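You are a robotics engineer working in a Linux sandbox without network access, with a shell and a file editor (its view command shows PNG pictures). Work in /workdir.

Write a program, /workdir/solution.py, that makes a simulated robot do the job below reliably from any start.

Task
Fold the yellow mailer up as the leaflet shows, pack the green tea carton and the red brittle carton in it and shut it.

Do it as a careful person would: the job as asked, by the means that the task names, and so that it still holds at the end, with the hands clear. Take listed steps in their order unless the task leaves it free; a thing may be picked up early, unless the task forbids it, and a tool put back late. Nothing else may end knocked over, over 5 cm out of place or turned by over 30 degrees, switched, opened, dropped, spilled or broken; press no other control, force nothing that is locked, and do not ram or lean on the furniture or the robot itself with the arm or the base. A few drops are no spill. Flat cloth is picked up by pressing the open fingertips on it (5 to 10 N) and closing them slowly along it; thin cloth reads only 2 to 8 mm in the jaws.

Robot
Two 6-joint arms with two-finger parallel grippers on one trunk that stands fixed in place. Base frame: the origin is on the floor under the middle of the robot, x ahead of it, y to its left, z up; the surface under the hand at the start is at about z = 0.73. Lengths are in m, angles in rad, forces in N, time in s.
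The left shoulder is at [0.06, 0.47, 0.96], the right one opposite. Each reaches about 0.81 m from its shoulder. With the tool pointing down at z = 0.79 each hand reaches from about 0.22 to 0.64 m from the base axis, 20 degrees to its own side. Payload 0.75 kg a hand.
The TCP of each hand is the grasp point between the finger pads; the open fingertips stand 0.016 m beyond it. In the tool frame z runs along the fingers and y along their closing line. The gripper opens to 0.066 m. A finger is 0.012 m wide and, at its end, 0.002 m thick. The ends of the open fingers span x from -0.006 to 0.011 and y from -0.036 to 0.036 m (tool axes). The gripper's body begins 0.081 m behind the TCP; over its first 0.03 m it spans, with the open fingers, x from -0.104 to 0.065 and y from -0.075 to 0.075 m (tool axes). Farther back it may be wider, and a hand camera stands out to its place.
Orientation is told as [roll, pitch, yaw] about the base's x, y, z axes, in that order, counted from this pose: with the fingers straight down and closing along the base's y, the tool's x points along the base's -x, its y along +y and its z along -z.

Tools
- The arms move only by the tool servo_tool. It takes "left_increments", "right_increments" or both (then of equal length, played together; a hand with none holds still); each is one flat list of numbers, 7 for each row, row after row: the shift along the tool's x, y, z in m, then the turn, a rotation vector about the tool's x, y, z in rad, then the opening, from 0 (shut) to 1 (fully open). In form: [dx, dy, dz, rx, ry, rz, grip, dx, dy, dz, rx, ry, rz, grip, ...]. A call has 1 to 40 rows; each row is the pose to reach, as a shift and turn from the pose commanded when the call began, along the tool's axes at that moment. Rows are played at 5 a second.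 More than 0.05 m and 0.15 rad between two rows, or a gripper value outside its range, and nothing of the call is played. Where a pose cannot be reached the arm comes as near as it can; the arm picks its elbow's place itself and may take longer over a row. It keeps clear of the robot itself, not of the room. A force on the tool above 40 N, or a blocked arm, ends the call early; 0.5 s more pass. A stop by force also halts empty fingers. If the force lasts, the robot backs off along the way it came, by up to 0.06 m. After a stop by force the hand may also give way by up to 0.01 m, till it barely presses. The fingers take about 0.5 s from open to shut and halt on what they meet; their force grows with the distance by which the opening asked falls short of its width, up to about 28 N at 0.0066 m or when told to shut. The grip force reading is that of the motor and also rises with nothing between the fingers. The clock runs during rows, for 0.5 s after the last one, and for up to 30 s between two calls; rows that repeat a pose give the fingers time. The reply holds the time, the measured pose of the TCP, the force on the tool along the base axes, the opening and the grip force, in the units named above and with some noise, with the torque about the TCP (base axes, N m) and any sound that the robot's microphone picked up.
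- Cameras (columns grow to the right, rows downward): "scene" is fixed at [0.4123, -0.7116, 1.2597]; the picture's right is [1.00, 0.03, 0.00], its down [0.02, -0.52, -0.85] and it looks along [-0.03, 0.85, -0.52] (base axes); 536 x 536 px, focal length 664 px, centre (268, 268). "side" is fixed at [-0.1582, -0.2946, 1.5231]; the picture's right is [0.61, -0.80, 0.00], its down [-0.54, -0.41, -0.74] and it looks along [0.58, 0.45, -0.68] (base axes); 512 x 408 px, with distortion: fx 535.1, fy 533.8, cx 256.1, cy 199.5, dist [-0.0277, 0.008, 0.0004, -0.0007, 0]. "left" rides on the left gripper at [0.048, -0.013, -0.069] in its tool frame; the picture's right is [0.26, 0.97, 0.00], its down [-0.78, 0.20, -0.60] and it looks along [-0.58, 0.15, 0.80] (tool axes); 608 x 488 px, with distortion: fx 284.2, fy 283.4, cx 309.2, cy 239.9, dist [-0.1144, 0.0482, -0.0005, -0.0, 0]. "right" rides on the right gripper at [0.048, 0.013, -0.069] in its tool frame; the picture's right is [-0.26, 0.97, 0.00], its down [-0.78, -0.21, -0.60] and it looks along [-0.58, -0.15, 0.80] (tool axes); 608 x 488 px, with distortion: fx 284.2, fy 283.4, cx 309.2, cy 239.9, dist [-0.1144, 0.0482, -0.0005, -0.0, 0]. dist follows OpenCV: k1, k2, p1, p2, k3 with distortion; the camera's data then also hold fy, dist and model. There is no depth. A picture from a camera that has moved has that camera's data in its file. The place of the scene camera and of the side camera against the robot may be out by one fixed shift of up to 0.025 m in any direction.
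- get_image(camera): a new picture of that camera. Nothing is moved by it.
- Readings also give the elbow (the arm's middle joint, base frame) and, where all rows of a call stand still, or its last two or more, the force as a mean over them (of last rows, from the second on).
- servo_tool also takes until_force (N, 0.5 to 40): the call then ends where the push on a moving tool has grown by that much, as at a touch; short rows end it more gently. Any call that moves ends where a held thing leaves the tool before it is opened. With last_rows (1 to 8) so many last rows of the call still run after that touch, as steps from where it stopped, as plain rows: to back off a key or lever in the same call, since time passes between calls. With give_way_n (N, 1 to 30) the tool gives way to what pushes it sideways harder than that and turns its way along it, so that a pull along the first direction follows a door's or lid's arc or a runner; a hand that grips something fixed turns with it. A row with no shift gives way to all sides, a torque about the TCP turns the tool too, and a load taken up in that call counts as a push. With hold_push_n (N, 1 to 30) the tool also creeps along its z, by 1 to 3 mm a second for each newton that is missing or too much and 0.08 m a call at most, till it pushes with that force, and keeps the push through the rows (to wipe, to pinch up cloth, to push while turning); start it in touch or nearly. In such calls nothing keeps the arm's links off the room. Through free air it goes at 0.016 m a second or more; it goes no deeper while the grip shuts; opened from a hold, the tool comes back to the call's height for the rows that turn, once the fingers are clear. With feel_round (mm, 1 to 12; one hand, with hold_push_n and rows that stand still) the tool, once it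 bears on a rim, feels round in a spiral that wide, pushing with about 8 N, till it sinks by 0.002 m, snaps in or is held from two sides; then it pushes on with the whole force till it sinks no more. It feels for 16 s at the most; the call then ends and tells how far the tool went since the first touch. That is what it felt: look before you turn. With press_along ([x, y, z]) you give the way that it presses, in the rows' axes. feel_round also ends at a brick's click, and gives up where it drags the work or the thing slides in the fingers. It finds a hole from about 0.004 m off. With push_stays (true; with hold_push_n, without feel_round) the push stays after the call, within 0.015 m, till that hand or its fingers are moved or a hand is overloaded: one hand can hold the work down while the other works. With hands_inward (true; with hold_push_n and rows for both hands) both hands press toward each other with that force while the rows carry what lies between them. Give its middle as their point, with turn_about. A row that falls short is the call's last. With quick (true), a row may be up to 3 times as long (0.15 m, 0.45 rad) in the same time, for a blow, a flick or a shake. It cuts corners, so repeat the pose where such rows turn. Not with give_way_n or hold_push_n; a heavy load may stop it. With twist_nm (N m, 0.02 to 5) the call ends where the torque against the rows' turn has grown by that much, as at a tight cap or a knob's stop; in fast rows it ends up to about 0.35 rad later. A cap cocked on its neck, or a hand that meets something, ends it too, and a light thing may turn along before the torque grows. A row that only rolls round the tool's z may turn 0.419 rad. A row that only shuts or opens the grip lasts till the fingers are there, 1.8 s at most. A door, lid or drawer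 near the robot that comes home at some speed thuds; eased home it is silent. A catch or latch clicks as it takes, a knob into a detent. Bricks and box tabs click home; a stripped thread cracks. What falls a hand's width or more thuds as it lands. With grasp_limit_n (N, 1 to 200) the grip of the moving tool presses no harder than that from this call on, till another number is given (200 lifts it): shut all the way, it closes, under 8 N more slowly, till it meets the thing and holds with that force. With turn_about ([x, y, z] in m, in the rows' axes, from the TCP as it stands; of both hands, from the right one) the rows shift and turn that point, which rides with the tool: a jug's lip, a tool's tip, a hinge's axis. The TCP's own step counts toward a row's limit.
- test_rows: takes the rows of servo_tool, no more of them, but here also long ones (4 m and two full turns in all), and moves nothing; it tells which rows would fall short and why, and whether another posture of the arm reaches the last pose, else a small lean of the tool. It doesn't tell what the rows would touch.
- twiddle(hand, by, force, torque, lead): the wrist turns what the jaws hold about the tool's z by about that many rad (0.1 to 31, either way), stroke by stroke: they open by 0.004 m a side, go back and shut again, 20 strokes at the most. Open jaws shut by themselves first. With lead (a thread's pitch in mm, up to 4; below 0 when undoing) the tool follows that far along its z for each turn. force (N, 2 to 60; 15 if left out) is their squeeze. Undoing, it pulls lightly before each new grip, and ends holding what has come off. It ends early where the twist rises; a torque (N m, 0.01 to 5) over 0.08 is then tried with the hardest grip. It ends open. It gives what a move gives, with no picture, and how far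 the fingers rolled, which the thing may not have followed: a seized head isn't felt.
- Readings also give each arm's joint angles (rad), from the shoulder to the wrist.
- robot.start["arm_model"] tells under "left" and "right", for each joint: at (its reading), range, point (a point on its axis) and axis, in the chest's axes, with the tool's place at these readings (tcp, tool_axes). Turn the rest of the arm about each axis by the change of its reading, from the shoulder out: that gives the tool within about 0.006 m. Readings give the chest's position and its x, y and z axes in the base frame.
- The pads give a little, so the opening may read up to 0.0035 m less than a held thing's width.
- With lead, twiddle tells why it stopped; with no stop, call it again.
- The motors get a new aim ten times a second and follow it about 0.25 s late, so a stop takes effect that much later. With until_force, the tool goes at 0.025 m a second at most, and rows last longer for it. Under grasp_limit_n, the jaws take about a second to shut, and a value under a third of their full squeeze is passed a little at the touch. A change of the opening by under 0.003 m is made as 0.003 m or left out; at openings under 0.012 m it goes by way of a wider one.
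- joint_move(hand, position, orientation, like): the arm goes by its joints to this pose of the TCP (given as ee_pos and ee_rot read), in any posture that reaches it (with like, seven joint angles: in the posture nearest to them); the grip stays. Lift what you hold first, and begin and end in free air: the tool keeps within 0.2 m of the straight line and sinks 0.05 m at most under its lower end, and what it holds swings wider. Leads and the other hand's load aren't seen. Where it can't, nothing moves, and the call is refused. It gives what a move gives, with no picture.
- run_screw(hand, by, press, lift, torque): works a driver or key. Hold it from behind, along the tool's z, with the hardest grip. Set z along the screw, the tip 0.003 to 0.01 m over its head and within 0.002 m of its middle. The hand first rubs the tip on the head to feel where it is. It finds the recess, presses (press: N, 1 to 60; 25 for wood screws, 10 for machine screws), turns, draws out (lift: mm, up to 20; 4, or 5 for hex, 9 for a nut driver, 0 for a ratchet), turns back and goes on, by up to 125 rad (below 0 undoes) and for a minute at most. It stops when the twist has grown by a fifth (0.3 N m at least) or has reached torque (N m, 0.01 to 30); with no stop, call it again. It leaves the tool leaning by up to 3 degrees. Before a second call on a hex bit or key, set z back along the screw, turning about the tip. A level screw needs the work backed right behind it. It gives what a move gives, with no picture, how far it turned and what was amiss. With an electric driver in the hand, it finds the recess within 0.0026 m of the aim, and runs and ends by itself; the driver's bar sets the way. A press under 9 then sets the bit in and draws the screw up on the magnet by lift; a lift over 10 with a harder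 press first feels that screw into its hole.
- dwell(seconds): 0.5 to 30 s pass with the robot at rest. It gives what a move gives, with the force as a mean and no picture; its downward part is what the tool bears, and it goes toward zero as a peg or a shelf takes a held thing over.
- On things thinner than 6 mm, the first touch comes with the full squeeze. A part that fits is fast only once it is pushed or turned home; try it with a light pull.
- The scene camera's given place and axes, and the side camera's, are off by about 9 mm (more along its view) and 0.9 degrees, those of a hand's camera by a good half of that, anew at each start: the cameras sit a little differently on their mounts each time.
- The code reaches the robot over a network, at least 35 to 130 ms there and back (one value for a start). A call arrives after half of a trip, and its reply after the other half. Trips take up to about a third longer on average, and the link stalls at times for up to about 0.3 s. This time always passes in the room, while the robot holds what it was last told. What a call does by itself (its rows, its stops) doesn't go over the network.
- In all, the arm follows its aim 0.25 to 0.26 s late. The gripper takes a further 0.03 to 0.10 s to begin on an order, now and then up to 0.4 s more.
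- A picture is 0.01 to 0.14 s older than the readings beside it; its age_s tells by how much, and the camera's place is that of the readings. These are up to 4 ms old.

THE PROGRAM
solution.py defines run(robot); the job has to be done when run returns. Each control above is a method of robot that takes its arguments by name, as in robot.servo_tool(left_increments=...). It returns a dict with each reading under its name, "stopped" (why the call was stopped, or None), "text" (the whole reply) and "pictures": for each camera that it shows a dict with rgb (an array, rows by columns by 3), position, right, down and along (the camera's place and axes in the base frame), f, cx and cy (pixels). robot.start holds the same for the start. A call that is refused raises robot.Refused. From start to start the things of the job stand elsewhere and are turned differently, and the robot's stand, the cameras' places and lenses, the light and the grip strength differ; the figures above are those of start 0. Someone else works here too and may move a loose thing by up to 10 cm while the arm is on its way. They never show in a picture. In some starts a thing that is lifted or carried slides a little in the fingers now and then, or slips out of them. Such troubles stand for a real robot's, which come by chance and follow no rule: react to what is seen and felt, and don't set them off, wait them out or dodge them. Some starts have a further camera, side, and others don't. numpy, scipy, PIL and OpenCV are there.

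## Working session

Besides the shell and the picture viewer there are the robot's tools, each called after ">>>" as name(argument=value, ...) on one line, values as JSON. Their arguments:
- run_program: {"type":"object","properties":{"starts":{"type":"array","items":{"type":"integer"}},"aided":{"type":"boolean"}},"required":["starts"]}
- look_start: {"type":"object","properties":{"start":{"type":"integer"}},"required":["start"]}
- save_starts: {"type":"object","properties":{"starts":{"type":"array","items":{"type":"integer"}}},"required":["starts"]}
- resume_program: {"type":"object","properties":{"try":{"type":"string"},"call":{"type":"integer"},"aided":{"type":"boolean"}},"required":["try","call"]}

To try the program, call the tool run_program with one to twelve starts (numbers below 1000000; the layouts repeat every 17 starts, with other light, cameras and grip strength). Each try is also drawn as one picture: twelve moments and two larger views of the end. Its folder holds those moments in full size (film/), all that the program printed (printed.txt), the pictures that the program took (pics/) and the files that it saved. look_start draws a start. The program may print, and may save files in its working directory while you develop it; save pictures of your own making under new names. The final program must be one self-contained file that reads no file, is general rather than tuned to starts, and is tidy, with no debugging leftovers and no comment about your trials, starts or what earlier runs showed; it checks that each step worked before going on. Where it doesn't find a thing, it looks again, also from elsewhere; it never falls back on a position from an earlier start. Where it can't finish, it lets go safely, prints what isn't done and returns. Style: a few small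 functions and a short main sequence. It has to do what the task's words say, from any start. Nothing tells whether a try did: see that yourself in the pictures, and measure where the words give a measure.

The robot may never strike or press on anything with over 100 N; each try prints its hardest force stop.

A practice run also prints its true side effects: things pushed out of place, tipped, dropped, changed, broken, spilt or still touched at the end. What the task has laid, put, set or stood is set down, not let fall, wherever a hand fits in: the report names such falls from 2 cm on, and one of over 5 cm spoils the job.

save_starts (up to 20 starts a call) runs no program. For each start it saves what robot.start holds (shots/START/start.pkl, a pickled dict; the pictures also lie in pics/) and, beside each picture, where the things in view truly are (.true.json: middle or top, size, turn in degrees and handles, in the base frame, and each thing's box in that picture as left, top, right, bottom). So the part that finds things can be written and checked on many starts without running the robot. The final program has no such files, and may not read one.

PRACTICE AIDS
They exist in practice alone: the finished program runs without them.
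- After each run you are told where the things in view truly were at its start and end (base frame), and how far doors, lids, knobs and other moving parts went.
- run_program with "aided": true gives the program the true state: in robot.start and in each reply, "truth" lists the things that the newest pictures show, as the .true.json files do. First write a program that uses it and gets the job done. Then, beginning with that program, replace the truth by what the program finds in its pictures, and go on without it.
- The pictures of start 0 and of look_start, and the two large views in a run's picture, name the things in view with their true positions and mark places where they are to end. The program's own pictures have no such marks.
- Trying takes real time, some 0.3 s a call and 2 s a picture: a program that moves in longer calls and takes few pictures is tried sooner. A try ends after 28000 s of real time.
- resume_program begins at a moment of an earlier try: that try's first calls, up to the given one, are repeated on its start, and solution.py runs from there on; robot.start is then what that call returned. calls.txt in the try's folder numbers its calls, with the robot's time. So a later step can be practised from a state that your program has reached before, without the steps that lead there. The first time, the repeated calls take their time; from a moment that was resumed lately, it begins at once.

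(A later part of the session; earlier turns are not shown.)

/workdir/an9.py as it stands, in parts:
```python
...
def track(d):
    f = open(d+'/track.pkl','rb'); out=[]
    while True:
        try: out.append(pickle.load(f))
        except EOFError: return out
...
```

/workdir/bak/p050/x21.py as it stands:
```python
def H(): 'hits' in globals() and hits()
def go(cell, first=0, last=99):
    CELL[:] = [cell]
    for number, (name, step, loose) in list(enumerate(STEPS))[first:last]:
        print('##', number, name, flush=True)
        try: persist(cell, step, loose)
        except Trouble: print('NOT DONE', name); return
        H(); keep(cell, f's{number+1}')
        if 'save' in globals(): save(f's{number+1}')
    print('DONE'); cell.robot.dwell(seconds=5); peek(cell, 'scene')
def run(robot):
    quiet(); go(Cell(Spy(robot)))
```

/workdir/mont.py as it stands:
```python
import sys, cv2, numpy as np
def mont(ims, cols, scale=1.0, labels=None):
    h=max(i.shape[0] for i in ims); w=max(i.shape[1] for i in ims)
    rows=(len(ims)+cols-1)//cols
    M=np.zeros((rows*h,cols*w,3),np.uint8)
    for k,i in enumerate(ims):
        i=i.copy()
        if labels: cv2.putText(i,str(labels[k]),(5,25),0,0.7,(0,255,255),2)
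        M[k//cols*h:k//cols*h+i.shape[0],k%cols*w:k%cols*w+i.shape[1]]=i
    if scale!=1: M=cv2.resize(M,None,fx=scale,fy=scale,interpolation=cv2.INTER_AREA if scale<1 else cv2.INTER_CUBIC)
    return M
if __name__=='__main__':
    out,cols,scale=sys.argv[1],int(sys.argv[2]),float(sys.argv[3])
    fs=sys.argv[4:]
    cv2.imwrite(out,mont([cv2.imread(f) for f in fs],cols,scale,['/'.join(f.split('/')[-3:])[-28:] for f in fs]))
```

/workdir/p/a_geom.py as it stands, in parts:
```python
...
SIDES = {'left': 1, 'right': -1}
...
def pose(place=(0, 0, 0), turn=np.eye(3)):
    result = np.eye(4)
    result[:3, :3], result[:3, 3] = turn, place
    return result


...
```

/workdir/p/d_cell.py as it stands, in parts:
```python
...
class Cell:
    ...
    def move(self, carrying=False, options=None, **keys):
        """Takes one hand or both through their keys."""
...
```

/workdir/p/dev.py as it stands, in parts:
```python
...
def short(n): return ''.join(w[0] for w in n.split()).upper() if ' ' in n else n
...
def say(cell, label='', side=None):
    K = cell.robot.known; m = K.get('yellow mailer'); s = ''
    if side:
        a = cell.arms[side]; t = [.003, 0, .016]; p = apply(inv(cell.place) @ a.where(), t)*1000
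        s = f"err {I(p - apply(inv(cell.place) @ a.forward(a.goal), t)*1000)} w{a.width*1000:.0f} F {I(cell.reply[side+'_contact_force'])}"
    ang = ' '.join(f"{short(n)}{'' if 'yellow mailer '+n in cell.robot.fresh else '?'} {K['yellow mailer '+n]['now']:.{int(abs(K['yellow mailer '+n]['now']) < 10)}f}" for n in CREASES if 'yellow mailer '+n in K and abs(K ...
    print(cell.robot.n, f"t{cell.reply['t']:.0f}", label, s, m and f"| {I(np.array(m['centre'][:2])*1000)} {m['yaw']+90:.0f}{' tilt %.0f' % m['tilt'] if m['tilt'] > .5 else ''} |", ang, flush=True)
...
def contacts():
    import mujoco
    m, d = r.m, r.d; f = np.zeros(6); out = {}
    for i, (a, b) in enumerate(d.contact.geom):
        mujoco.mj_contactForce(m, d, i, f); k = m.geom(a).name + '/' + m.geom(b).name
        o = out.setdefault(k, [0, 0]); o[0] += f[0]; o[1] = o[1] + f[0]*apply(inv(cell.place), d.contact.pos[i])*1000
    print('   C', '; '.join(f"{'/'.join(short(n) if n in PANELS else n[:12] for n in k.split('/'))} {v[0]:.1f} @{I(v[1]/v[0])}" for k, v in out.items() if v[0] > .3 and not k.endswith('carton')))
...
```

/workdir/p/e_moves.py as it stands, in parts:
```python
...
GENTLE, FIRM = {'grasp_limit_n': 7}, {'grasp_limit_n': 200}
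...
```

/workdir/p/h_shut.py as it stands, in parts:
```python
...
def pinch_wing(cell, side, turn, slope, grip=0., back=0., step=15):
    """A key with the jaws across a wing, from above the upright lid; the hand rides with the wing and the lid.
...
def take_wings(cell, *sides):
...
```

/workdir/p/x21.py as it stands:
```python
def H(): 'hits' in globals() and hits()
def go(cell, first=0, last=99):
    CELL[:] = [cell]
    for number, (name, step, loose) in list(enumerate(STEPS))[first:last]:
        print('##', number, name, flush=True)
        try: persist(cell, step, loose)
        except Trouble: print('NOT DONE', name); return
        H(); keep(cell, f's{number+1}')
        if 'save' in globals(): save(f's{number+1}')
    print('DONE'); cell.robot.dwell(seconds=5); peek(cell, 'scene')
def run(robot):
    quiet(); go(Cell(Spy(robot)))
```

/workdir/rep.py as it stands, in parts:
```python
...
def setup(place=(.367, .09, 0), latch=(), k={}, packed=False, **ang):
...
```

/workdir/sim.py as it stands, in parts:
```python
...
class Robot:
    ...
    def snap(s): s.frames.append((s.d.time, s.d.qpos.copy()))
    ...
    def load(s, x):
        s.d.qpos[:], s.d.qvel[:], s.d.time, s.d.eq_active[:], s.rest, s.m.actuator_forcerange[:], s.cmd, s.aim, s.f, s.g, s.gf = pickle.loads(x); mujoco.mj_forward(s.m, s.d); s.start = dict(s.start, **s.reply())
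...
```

View /workdir/v/a.png

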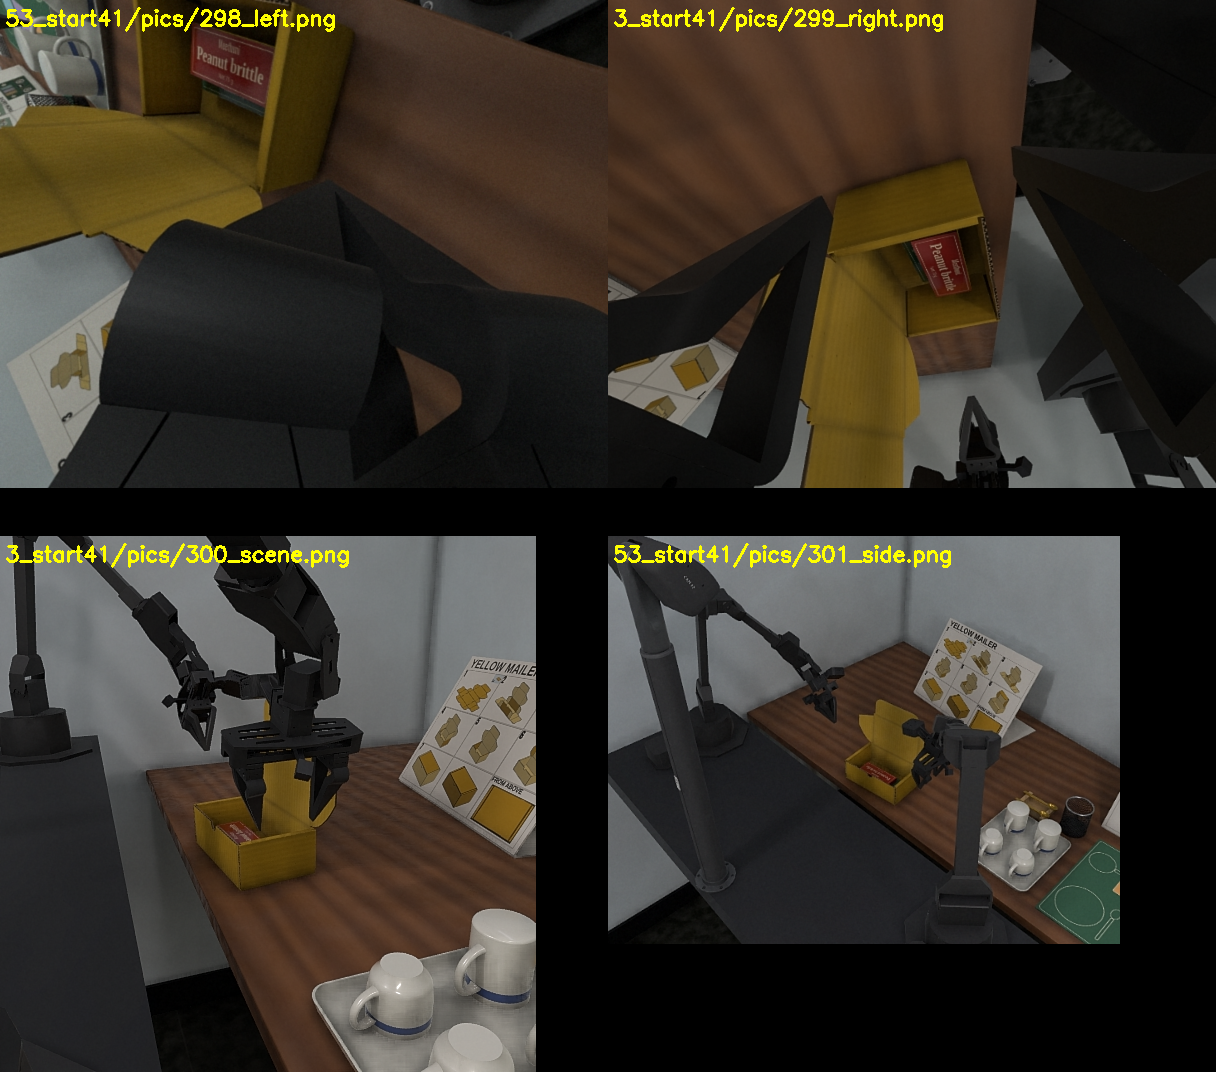

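```bash
cd /workdir && cat > sv.py <<'E'
import sys, pickle, cv2, numpy as np
from mont import mont
ims=[];lab=[]
for f in sys.argv[3:]:
    d=pickle.load(open(f,'rb'))
    for c,p in d['pics']:
        ims.append(cv2.imdecode(p['rgb'],1)[:,:,::-1].copy()); lab.append(f[-13:-4]+c)
cv2.imwrite('v/a.png', mont(ims,int(sys.argv[1]),float(sys.argv[2]),lab))
E
python3 sv.py 4 0.8 runs/053_start41/survey304.pkl runs/053_start37/survey319.pkl
```

```text
(no output)
```

View /workdir/v/a.png

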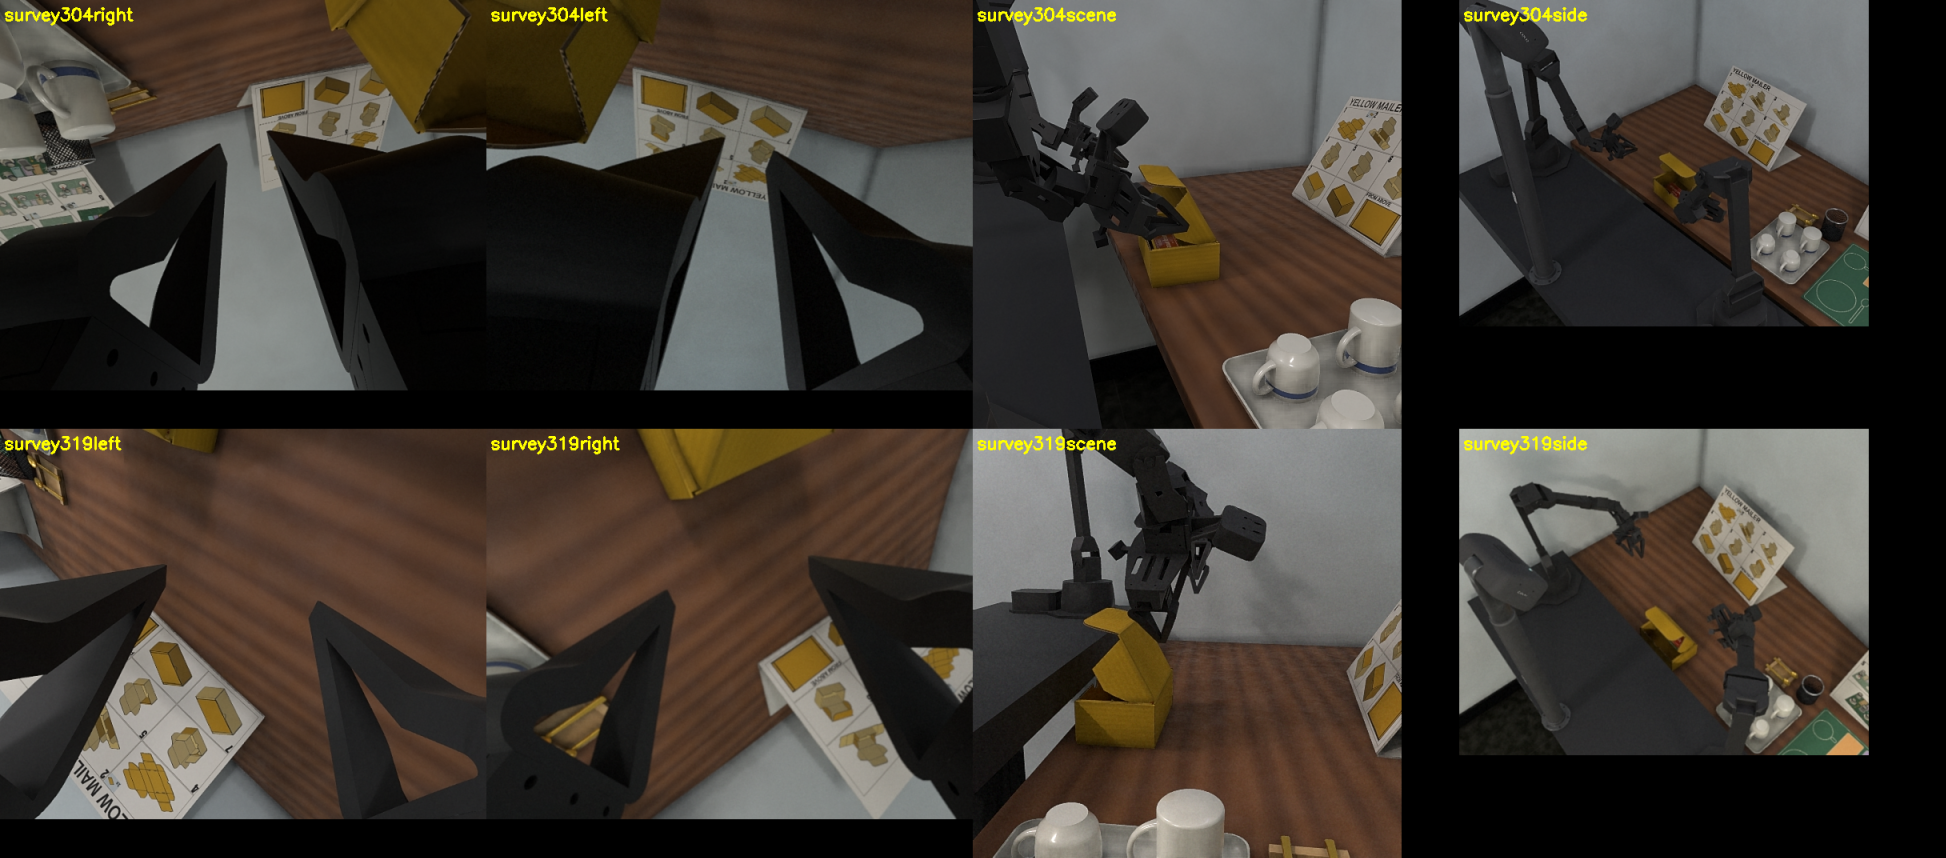

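```bash
cd /workdir && cat an9.py | head -30; cat > an15.py <<'E'
import sys,pickle,numpy as np
np.set_printoptions(precision=3,suppress=True,linewidth=200)
f=open(sys.argv[1]+'/track.pkl','rb'); a,b=int(sys.argv[2]),int(sys.argv[3])
while 1:
    try: n,t,st,d=pickle.load(f)
    except EOFError: break
    if a<=n<=b:
        print(n,round(t,1),st)
        for h,v in d.items(): print('   ',h[0],np.array(v['ee_pos']),np.array(v['ee_rot']).round(2),v['contact_force'],v['moment'],v['width'],np.array(v['joint angles']).round(2), ((np.array(v['joint angles'])[[0,1,3,4,5,6]]+v['offsets']-v['goal'])*1000).round())
E
python3 an15.py runs/053_start37 302 306; python3 an15.py runs/053_start34 401 404; ./lg 050_start18 12 12 | head -16
```

```text
import pickle, glob, numpy as np, sys
np.set_printoptions(precision=1, suppress=True, linewidth=200)
J=[0,1,3,4,5,6]; PLAY = np.array([.006, .011, .007, .003, .002, .004]); SAG = np.array([0, -.007, .002, 0, 0, 0])
def track(d):
    f = open(d+'/track.pkl','rb'); out=[]
    while True:
        try: out.append(pickle.load(f))
        except EOFError: return out
if __name__ == '__main__':
  for d in sorted(glob.glob(f'runs/{sys.argv[1]}_start*')):
    T = track(d)
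    for h in ('left','right'):
        R = [t[3][h] for t in T if t[3][h]['moved'] and not t[2] and np.abs(t[3][h]['push']).max()==0 and t[3][h]['ee_pos'][2] > .83 and (t[3][h]['width'] > .009 or t[3][h]['width'] < .0008)]
        aim = np.array([r['goal']-r['offsets']+r['lead']+SAG for r in R]); q = np.array([np.array(r['joint angles'])[J] for r in R]); s = np.array([r['lead']/PLAY for r in R])
        e = aim-q; P=[];S=[];N=[]
        for j in range(6):
            k = np.abs(s[:,j])>.99; up, dn = np.median(e[k&(s[:,j]>0),j]), np.median(e[k&(s[:,j]<0),j]); P.append((up-dn)/2); S.append((up+dn)/2); N.append(np.median(np.abs(e[k,j]-S[-1]-P[-1]*s[k,j]))*1.5)
        print(d[-2:], h[0], len(R), 'play', np.array(P)*1000, 'sag', np.array(S)*1000, 'noise', np.array(N)*1000)
302 591.3 None
    l [0.378 0.129 0.86 ] [-0.22 -0.64  0.08] [-4.6, 11.5, 2.5] [0.27, -0.1, 0.31] 0.0056 [ 1.    0.32  0.    2.02 -1.04  0.5   1.87] [-15.   0.  -2.  10.  16.   2.]
    r [ 0.371 -0.048  0.866] [ 0.26 -0.65 -0.  ] [-4.5, -9.7, 3.5] [-0.24, 0.03, -0.06] 0.0049 [ 1.09  0.44  0.    1.79 -0.93  0.53  1.74] [-6. -7.  2.  4. 10. -0.]
303 594.1 None
    l [0.357 0.131 0.828] [-0.17 -1.16  0.03] [1.0, 2.5, 5.2] [0.16, -0.05, 0.26] 0.0053 [ 1.22  0.56  0.    2.16 -1.87  1.    2.78] [-16.   0.   2.   2.  10.  -2.]
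    r [ 0.348 -0.048  0.83 ] [ 0.29 -1.15 -0.02] [0.8, -0.6, 5.1] [-0.12, 0.0, -0.12] 0.0056 [ 1.28  0.65  0.    1.94 -1.85  0.92  2.68] [ -9.  -2.   4. -11.  10.  10.]
304 596.0 None
    l [0.318 0.136 0.846] [-0.08 -1.11 -0.04] [1.9, -6.9, -6.3] [-0.07, -0.11, 0.06] 0.0206 [ 1.31  0.45  0.    2.22 -1.7   0.99  2.66] [ 2. -3.  0. -6. -2. -5.]
    r [ 0.311 -0.059  0.847] [ 0.17 -1.1   0.06] [1.7, 7.4, -7.1] [0.09, -0.06, -0.03] 0.0203 [ 1.36  0.55  0.    2.   -1.68  0.93  2.56] [ 5. -1.  3. -6. -4. -2.]
305 597.5 stopped in row 4 (right hand): the force on the tool passed its limit at 48 N (the readings are from after the stop); the commanded pose is now the measured one
    l [0.291 0.132 0.879] [-0.26 -1.14 -0.06] [-1.8, 4.6, 2.9] [-0.07, 0.15, -0.09] 0.0203 [ 1.36  0.31  0.    2.37 -1.87  0.96  2.77] [ 169.  186. -246.  -22.    3.   19.]
    r [ 0.281 -0.064  0.879] [ 0.36 -1.13  0.04] [-1.9, -4.3, 3.4] [0.02, 0.17, 0.04] 0.0199 [ 1.4   0.4   0.    2.17 -1.85  0.9   2.7 ] [ 141.  177. -250.  -21.   -3.   15.]
306 598.8 None
    l [0.295 0.134 0.88 ] [-0.25 -1.14 -0.04] [-0.4, 1.5, -3.6] [0.07, 0.12, -0.13] 0.0333 [ 1.35  0.31  0.    2.36 -1.86  0.96  2.76] [ -8.   3.  -6.  12.   8. -10.]
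    r [ 0.284 -0.065  0.879] [ 0.35 -1.13  0.03] [-0.8, -3.4, 0.3] [0.07, -0.09, -0.03] 0.0245 [ 1.4   0.41  0.    2.16 -1.84  0.91  2.7 ] [-4.  4. -7. 12.  8. -8.]
401 809.5 None
    l [0.36  0.101 0.867] [-0.13 -0.72 -0.22] [-3.5, 9.9, 3.6] [0.4, -0.26, 0.27] 0.0056 [ 1.06  0.31  0.    2.04 -1.21  0.44  1.83] [-14.  -1.   2.   8.   8.  -4.]
    r [ 0.374 -0.051  0.864] [ 0.21 -0.66  0.01] [-4.7, -14.5, 1.6] [-0.05, -0.09, 0.22] 0.0051 [ 1.09  0.46  0.    1.78 -0.94  0.56  1.74] [-8. -5.  5. -0.  6. -3.]
402 812.4 None
    l [0.327 0.09  0.829] [-0.05 -1.18 -0.33] [1.4, 1.6, 4.1] [0.11, 0.09, 0.27] 0.0052 [ 1.27  0.56  0.    2.18 -2.07  0.95  2.78] [-17.   3.   4.  -3.   3.   4.]
    r [ 0.351 -0.048  0.831] [ 0.24 -1.16 -0.01] [0.4, -0.6, 5.4] [-0.12, 0.12, -0.28] 0.0055 [ 1.28  0.66  0.    1.91 -1.81  0.95  2.64] [-12.  -1.   3.  -0.   4.   4.]
403 814.2 None
    l [0.295 0.099 0.851] [ 0.03 -1.14 -0.38] [2.2, -5.0, -5.7] [-0.08, -0.1, 0.01] 0.0202 [ 1.37  0.45  0.    2.24 -1.88  0.95  2.65] [-2.  2. -2. -1. -1. -7.]
    r [ 0.317 -0.059  0.848] [ 0.13 -1.13  0.07] [3.3, 6.2, -5.4] [0.1, 0.1, 0.15] 0.02 [ 1.36  0.57  0.    1.98 -1.66  0.97  2.53] [-2.  3.  3. -6.  3.  2.]
404 816.1 None
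    l [0.297 0.208 0.891] [ 0.02 -1.14 -0.38] [-0.2, -3.9, -2.6] [-0.01, 0.1, 0.01] 0.0202 [ 1.25  0.11  0.    2.63 -2.05  0.91  2.74] [ 4. -6.  0. -1. -1. -4.]
    r [ 0.315 -0.167  0.891] [ 0.16 -1.13  0.06] [0.2, 5.7, -5.2] [0.09, -0.04, -0.1] 0.02 [ 1.28  0.24  0.    2.4  -1.81  0.94  2.67] [ 3. -4.  8. -9.  3. 10.]
## 12 shut the lid
340 t662 side pinch err -2,-2,0 w2 F -4,2,3 | 377,31 1 | LLW -0.4
341 t670 lid down err -1,-2,4 w2 F 4,0,0 | 378,31 0 tilt 1 | BW 91 lid 77 LWT 96 LIW 84 LLW -15 RWT 91 RLW -22
342 t674 lid up err -1,0,1 w2 F -6,1,2 | 375,36 -2 | lid 13 LLW 2.4 RLW -9.2
346   SEE 170 0.67 372,36,-2 moved -2,6,-2 vs -3,0,0 RWT 92 RLW -0(-9)
347 t682 pinched err 2,-6,-7 w2 F -2,-3,3 | 375,37 -2 tilt 1 | RIW 88 RLW -1.2
348 t684 handed err 1,0,0 w46 F 6,-2,-6 | 374,37 -2 | 
349 t692 pinched err -2,1,-2 w2 F -5,4,1 | 373,36 -1 | 
350 t696 twist err -1,0,-1 w2 F -3,6,1 | 375,35 -1 | LLW 66 RLW 67
351 t698 cocked err 2,5,-1 w6 F -4,9,1 | 381,35 0 tilt 1 | lid 15 TF 57 LLW 84 RLW 87
351 t698 cocked err 4,-10,-10 w4 F -3,-9,2 | 381,35 0 tilt 1 | 
352 t701 low err 2,3,1 w6 F 2,-1,2 | 383,34 -1 tilt 2 | lid 40 LLW 88
353 t703 wings free err -1,-2,2 w20 F 1,-6,-8 | 346,36 1 tilt 6 | TF 54
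TEXT 354 ['stopped in row 4 (left hand): the force on the tool passed its limit at 46 N']
Trouble: stopped in row 4 (left hand): the force on the tool passed its limit at 46 N.
354 t704 TROUBLE  | 274,36 -1 tilt 30 | 
```

```bash
cd /workdir && cat /tmp/f.sh; (time python3 rep.py p/x21.py "setup((.37,.03,0), ('left','right'), dict(mu=.4, kc=.012), True, FW=89, BW=90, TF=50); r.film(1.5); tuck_wings(cell); contacts()") 2>&1 | cut -c1-220 | tail -30
```

```text
sed -E 's/ (L|R)(FE|BE|WT|IW) -?[0-9]+\((8[0-9]|9[0-9])\)//g' $1 | cut -c1-330 | head -${2:-28}; grep HITS $1 | tail -1 | cut -c1-400; echo
     anchored left 0,0,0,0,1,0
     anchored right 0,0,-5,-8,4,0
3 t8 side pinch err 2,-1,1 w2 F -11,4,10 | 367,33 -1 | FW 88 BW 87 lid 2.9 TF 50 LFE 90 LBE 90 LOW 89 LWT 90 LIW 90 RFE 90 RBE 90 ROW 89 RWT 90 RIW 90
4 t17 lid down err 0,0,-1 w2 F 7,-3,-9 | 373,45 -2 | BW 91 lid 78 LWT 95 LIW 85 LLW -12 RWT 94 RIW 86 RLW -15
5 t20 lid up err 1,0,4 w1 F -13,3,11 | 356,57 -6 | BW 82 lid 21 LWT 92 LIW 88 LLW 6.2 RLW -3.3
9   SEE 110 0.58 358,57,-6 moved -12,27,-6 vs 2,0,0 FW 84(87) BW 83 lid 19 TF 55(50) LOW 85(89) LLW 1(6)
10 t26 pinched err 0,1,0 w2 F -11,-13,4 | 357,60 -7 tilt 1 | RLW -1.4
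11 t28 handed err 0,0,0 w46 F 13,-3,-11 | 356,58 -7 | LLW 1.2 RWT 91 RIW 89
12 t36 pinched err 1,4,-1 w-2 F -14,11,6 | 341,42 -2 tilt 13 | lid 34 LLW 3.6 RLW 2.5
   HITS LLW/l.p f 28 LLW/l.f 24 RLW/r.p f 18 RLW/r.f 4
Traceback (most recent call last):
  File "/workdir/rep.py", line 31, in <module>
    try: exec(sys.argv[2])
         ~~~~^^^^^^^^^^^^^
  File "<string>", line 1, in <module>
  File "/workdir/p/h_shut.py", line 94, in tuck_wings
    take_wings(cell, 'left')
    ~~~~~~~~~~^^^^^^^^^^^^^^
  File "/workdir/p/h_shut.py", line 66, in take_wings
    check(all(pinched(cell, side) for side in sides), 'the wings are not in the fingers')
    ~~~~~^^^^^^^^^^^^^^^^^^^^^^^^^^^^^^^^^^^^^^^^^^^^^^^^^^^^^^^^^^^^^^^^^^^^^^^^^^^^^^^^
  File "/workdir/p/a_geom.py", line 31, in check
    raise Trouble(complaint)
Trouble: the wings are not in the fingers

real	0m19.106s
user	0m20.484s
sys	0m0.200s
```

```bash
cd /workdir; nproc; free -g
```

```text
2
               total        used        free      shared  buff/cache   available
Mem:               3           0           3           0           0           3
Swap:              0           0           0
```

```bash
cd /workdir && cat > p/x24.py <<'E'
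def trial(limit=7, angle=94, clip=81, tf=50, kc=.018, dy=0, **kw):
    setup((.37,.03,0), ('left','right'), dict(mu=.4, kc=kc), True, FW=89, BW=90, TF=tf, lid=12)
    cell.place = cell.place @ pose((0, dy/1000, 0))
    high, low = 12, 40
    def both(keys, options=None):
        cell.move(options=options, **{side: [pinch_wing(cell, side, *one) for one in keys] for side in SIDES})
    take_wings(cell, *SIDES)
    r.rest[:, r.names.index('lid')] = np.radians(30)
    cell.move(**{side: [pinch_wing(cell, side, turn, high) for turn in np.linspace(0, 68, 11)] for side in SIDES}); say(cell, 'twist', 'left')
    both([(68, high)] * 2 + [(turn, high) for turn in np.linspace(68, angle, 7)], {'grasp_limit_n': limit}); say(cell, 'cocked', 'left'); say(cell, 'cocked', 'right'); contacts(); r.snap()
    both([(angle, lowered) for lowered in np.linspace(high, low, 9)[1:]] + [(angle, low)] * 3); say(cell, 'low', 'left'); contacts(); r.snap()
    both([(88, low, 0.15), (84, low, 0.3), (84, low, 0.3)], FIRM); say(cell, 'open', 'left'); contacts(); r.snap()
    for b in (12, 24, 36):
        both([(84, low - b/18, 0.3, b)], FIRM); say(cell, 'wings free', 'left'); contacts(); r.snap()
E
(time python3 rep.py p/x24.py "trial(); r.views=[(-90,5),(180,40),(-170,80)]; sheet.update(n=330, span=.17, centre=(-.03,0,.12))") 2>&1 | cut -c1-260 | tail -22
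```

```text
     anchored left 0,0,0,0,1,0
     anchored right 0,0,-5,-8,4,0
3 t9 pinched err 3,4,-1 w1 F -11,12,5 | 371,30 0 tilt 1 | FW 89 BW 87 lid 13 TF 50 LFE 90 LBE 90 LOW 90 LWT 90 LIW 90 RFE 90 RBE 90 ROW 90 RWT 90 RIW 90
4 t12 twist err 0,2,-1 w2 F -7,15,7 | 367,30 0 tilt 2 | BW 81 lid 19 LLW 68 RLW 68
5 t15 cocked err 1,5,-1 w8 F -7,16,8 | 370,30 1 tilt 2 | LLW 87 RLW 88
5 t15 cocked err 2,-5,-2 w8 F -6,-15,3 | 370,30 1 tilt 2 | 
   C table/base 0.8 @-55,-94,0; green tea ca/base 1.2 @-7,-1,5; LLW/left p finge 9.0 @10,85,120; LLW/left p finge 5.0 @-11,83,139; RLW/right p fing 5.1 @-9,-83,138; RLW/right p fing 9.0 @10,-85,119
6 t18 low err 2,4,-1 w8 F 2,0,10 | 373,29 1 tilt 2 | BW 87 lid 42
   C table/base 1.2 @-54,71,0; green tea ca/base 1.2 @-4,-2,5; LLW/left p finge 8.5 @-9,84,91; LLW/left p finge 5.3 @-37,82,98; RLW/right p fing 5.2 @-35,-83,98; RLW/right p fing 8.9 @-9,-85,89
7 t19 open err 0,1,-2 w20 F 0,7,-3 | 370,30 0 | BW 89 lid 38 RLW 86
   C table/base 2.5 @15,-1,0; green tea ca/base 1.7 @-2,-1,3; LFE/LOW 0.3 @-7,92,8; LFE/LIW 0.8 @-54,88,64; RFE/RIW 0.8 @-53,-89,64; LLW/LIW 1.5 @0,86,66; RLW/RIW 1.4 @0,-87,67; LBE/LIW 1.2 @54,89,63; RBE/ROW 0.3 @7,-92,7; RBE/RIW 1.1 @54,-89,64
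8 t20 wings free err 0,0,0 w20 F 5,-11,-12 | 370,30 0 | 
   C table/base 2.0 @-57,-2,0; green tea ca/base 1.4 @-16,-1,3; LFE/LIW 0.8 @-54,88,63; RFE/RIW 0.7 @-54,-89,64; LLW/LIW 1.5 @-1,86,66; RLW/RIW 1.5 @0,-86,66; LBE/LIW 1.2 @53,89,64; RBE/ROW 0.3 @7,-92,7; RBE/RIW 1.1 @54,-89,64
9 t20 wings free err 0,0,0 w20 F 5,-11,-12 | 369,30 0 | 
   C table/base 2.0 @-57,-2,0; green tea ca/base 1.4 @-17,-1,3; LFE/LIW 0.8 @-55,89,63; RFE/RIW 0.7 @-54,-89,64; LLW/LIW 1.5 @-1,86,66; RLW/RIW 1.5 @-1,-86,66; LBE/LIW 1.2 @53,89,64; RBE/ROW 0.3 @6,-92,7; RBE/RIW 1.1 @53,-89,64
10 t21 wings free err 0,0,0 w20 F 5,-12,-12 | 368,30 -0 | 
   C table/base 2.6 @14,-1,0; green tea ca/base 1.7 @-4,-1,3; LFE/LIW 0.8 @-55,89,64; RFE/RIW 0.7 @-55,-89,64; LLW/LIW 1.4 @-2,86,66; RLW/RIW 1.4 @-2,-86,67; LBE/LIW 1.1 @52,89,64; RBE/ROW 0.3 @5,-92,7; RBE/RIW 1.1 @52,-89,64
   HITS LLW/l.p f 22 RLW/r.p f 15 LLW/l.f 8 RLW/r.f 8

real	0m6.721s
user	0m6.870s
sys	0m0.052s
```

View /workdir/v/s.png

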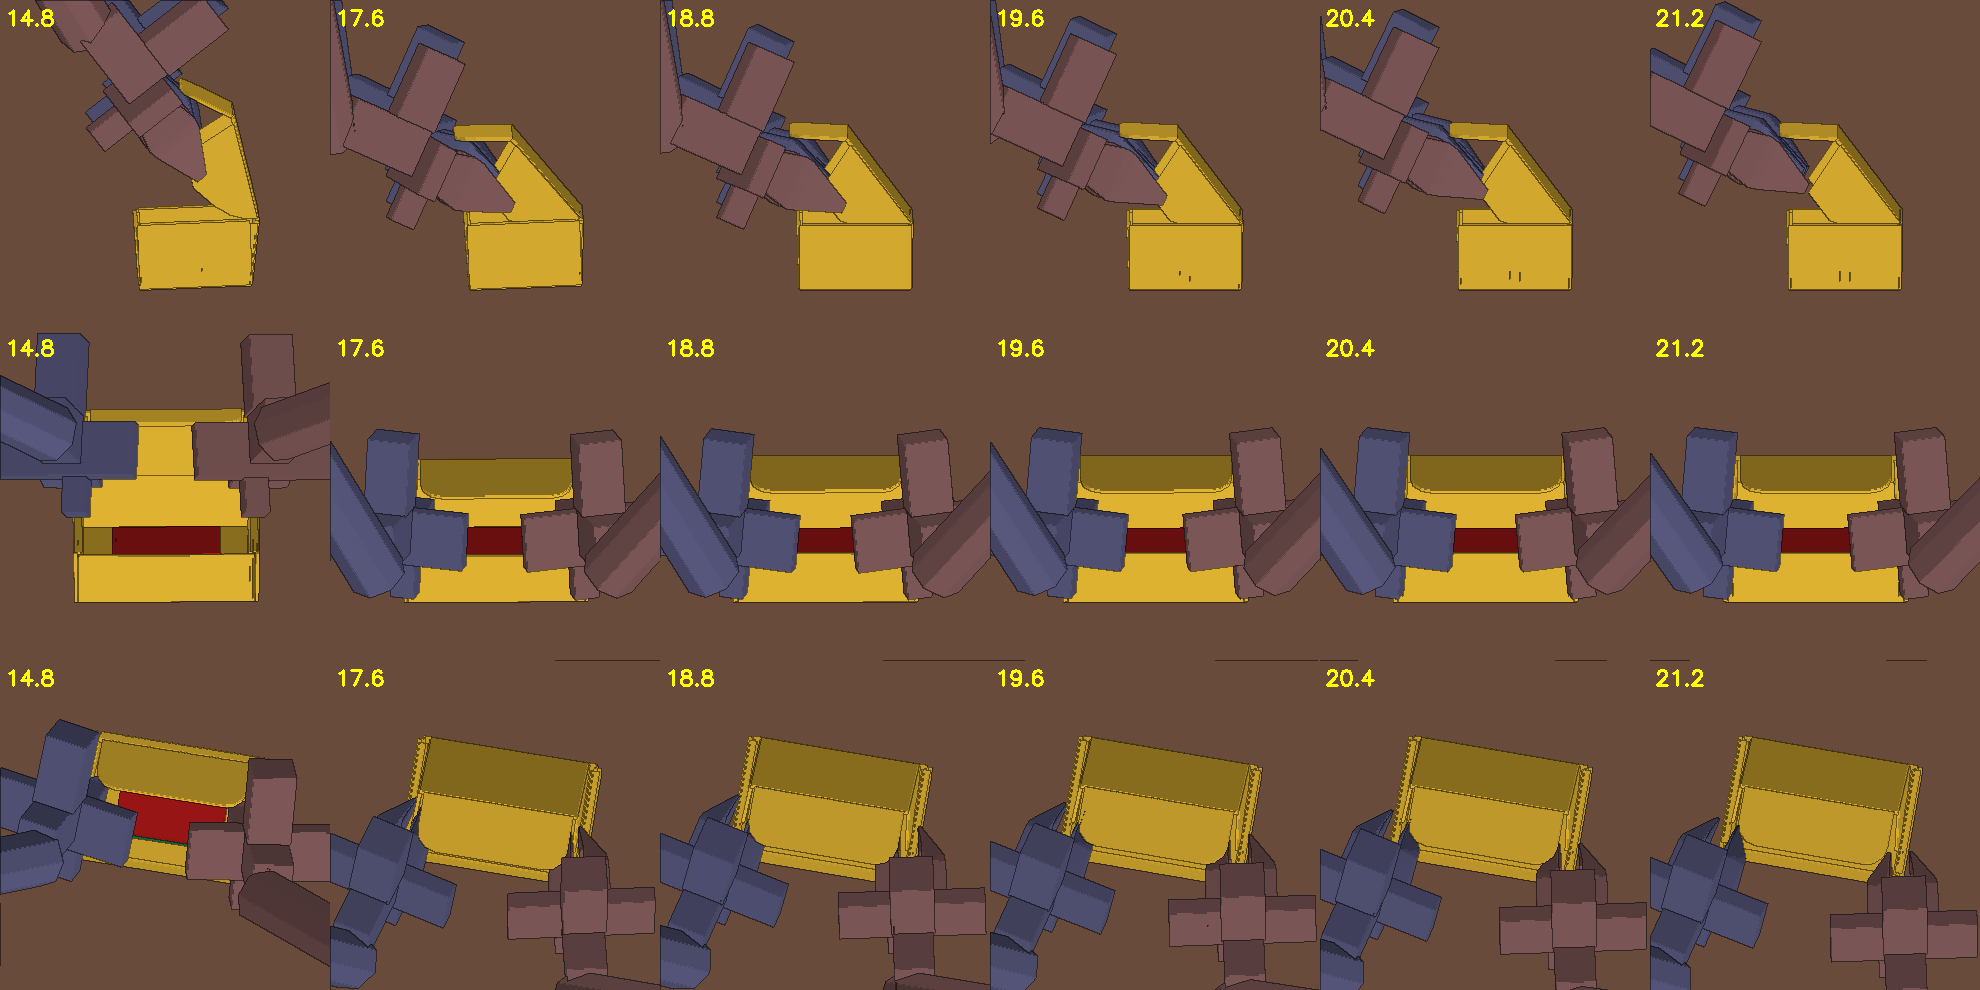

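```bash
cd /workdir && cat >> p/x24.py <<'E'
def dist(*pairs):
    import mujoco
    m, d = r.m, r.d
    print('   D', '; '.join(f"{short(a)}/{b} {1000*mujoco.mj_geomDistance(m, d, m.geom(a).id, m.geom(b).id, .05, None):.1f}" for a, b in pairs))
def contacts():
    dist(*[('tuck flap', 'left ' + n) for n in ('finger1', 'finger-1', 'rail', 'block')], *[('left lid wing', 'left ' + n) for n in ('p finger1', 'p finger-1')], ('left rail', 'right rail'))
E
python3 rep.py p/x24.py "trial(tf=53)" 2>&1 | cut -c1-260 | tail -16;  python3 rep.py p/x24.py "trial(3.5, tf=53)" 2>&1 | cut -c1-260 | grep "cocked\|low"
```

```text
3 t9 pinched err 3,3,-1 w1 F -11,11,5 | 371,30 0 tilt 1 | FW 89 BW 87 lid 14 TF 53 LFE 90 LBE 90 LOW 90 LWT 90 LIW 90 RFE 90 RBE 90 ROW 90 RWT 90 RIW 90
4 t12 twist err 0,2,-1 w2 F -7,15,7 | 367,30 0 tilt 2 | BW 81 lid 19 LLW 68 RLW 68
5 t15 cocked err 1,5,-1 w8 F -7,16,8 | 370,30 1 tilt 2 | LLW 87 RLW 88
5 t15 cocked err 2,-5,-2 w8 F -6,-15,3 | 370,30 1 tilt 2 | 
   D TF/left finger1 27.2; TF/left finger-1 5.5; TF/left rail 23.7; TF/left block 40.1; LLW/left p finger1 -0.2; LLW/left p finger-1 -0.1; LR/right rail 50.0
6 t18 low err 2,5,-1 w8 F 2,0,10 | 373,29 0 tilt 2 | BW 87 lid 41
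   D TF/left finger1 27.6; TF/left finger-1 0.0; TF/left rail 25.0; TF/left block 41.0; LLW/left p finger1 -0.1; LLW/left p finger-1 -0.1; LR/right rail 50.0
7 t19 open err 0,1,-2 w20 F 0,7,-4 | 370,30 0 | BW 89 lid 38
   D TF/left finger1 33.8; TF/left finger-1 12.0; TF/left rail 0.0; TF/left block 42.6; LLW/left p finger1 8.0; LLW/left p finger-1 0.0; LR/right rail 50.0
8 t20 wings free err 0,0,0 w20 F 5,-11,-12 | 370,30 0 | 
   D TF/left finger1 33.7; TF/left finger-1 7.2; TF/left rail 38.5; TF/left block 50.0; LLW/left p finger1 9.4; LLW/left p finger-1 5.2; LR/right rail 50.0
9 t20 wings free err 0,0,0 w20 F 5,-11,-12 | 369,30 0 | 
   D TF/left finger1 34.9; TF/left finger-1 8.2; TF/left rail 49.1; TF/left block 50.0; LLW/left p finger1 11.4; LLW/left p finger-1 5.1; LR/right rail 50.0
10 t21 wings free err 0,0,0 w20 F 5,-12,-12 | 368,30 0 | 
   D TF/left finger1 36.1; TF/left finger-1 11.3; TF/left rail 50.0; TF/left block 50.0; LLW/left p finger1 15.2; LLW/left p finger-1 10.8; LR/right rail 50.0
   HITS LLW/l.p f 11 RLW/r.p f 12 LLW/l.f 8 RLW/r.f 8
5 t15 cocked err 1,4,-1 w9 F -7,16,7 | 370,30 0 tilt 2 | LLW 89 RLW 90
5 t15 cocked err 1,-4,-2 w9 F -5,-15,3 | 370,30 0 tilt 2 | 
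6 t18 low err 1,2,0 w9 F 2,-1,10 | 372,28 0 tilt 2 | BW 87 lid 41 RLW 93
```

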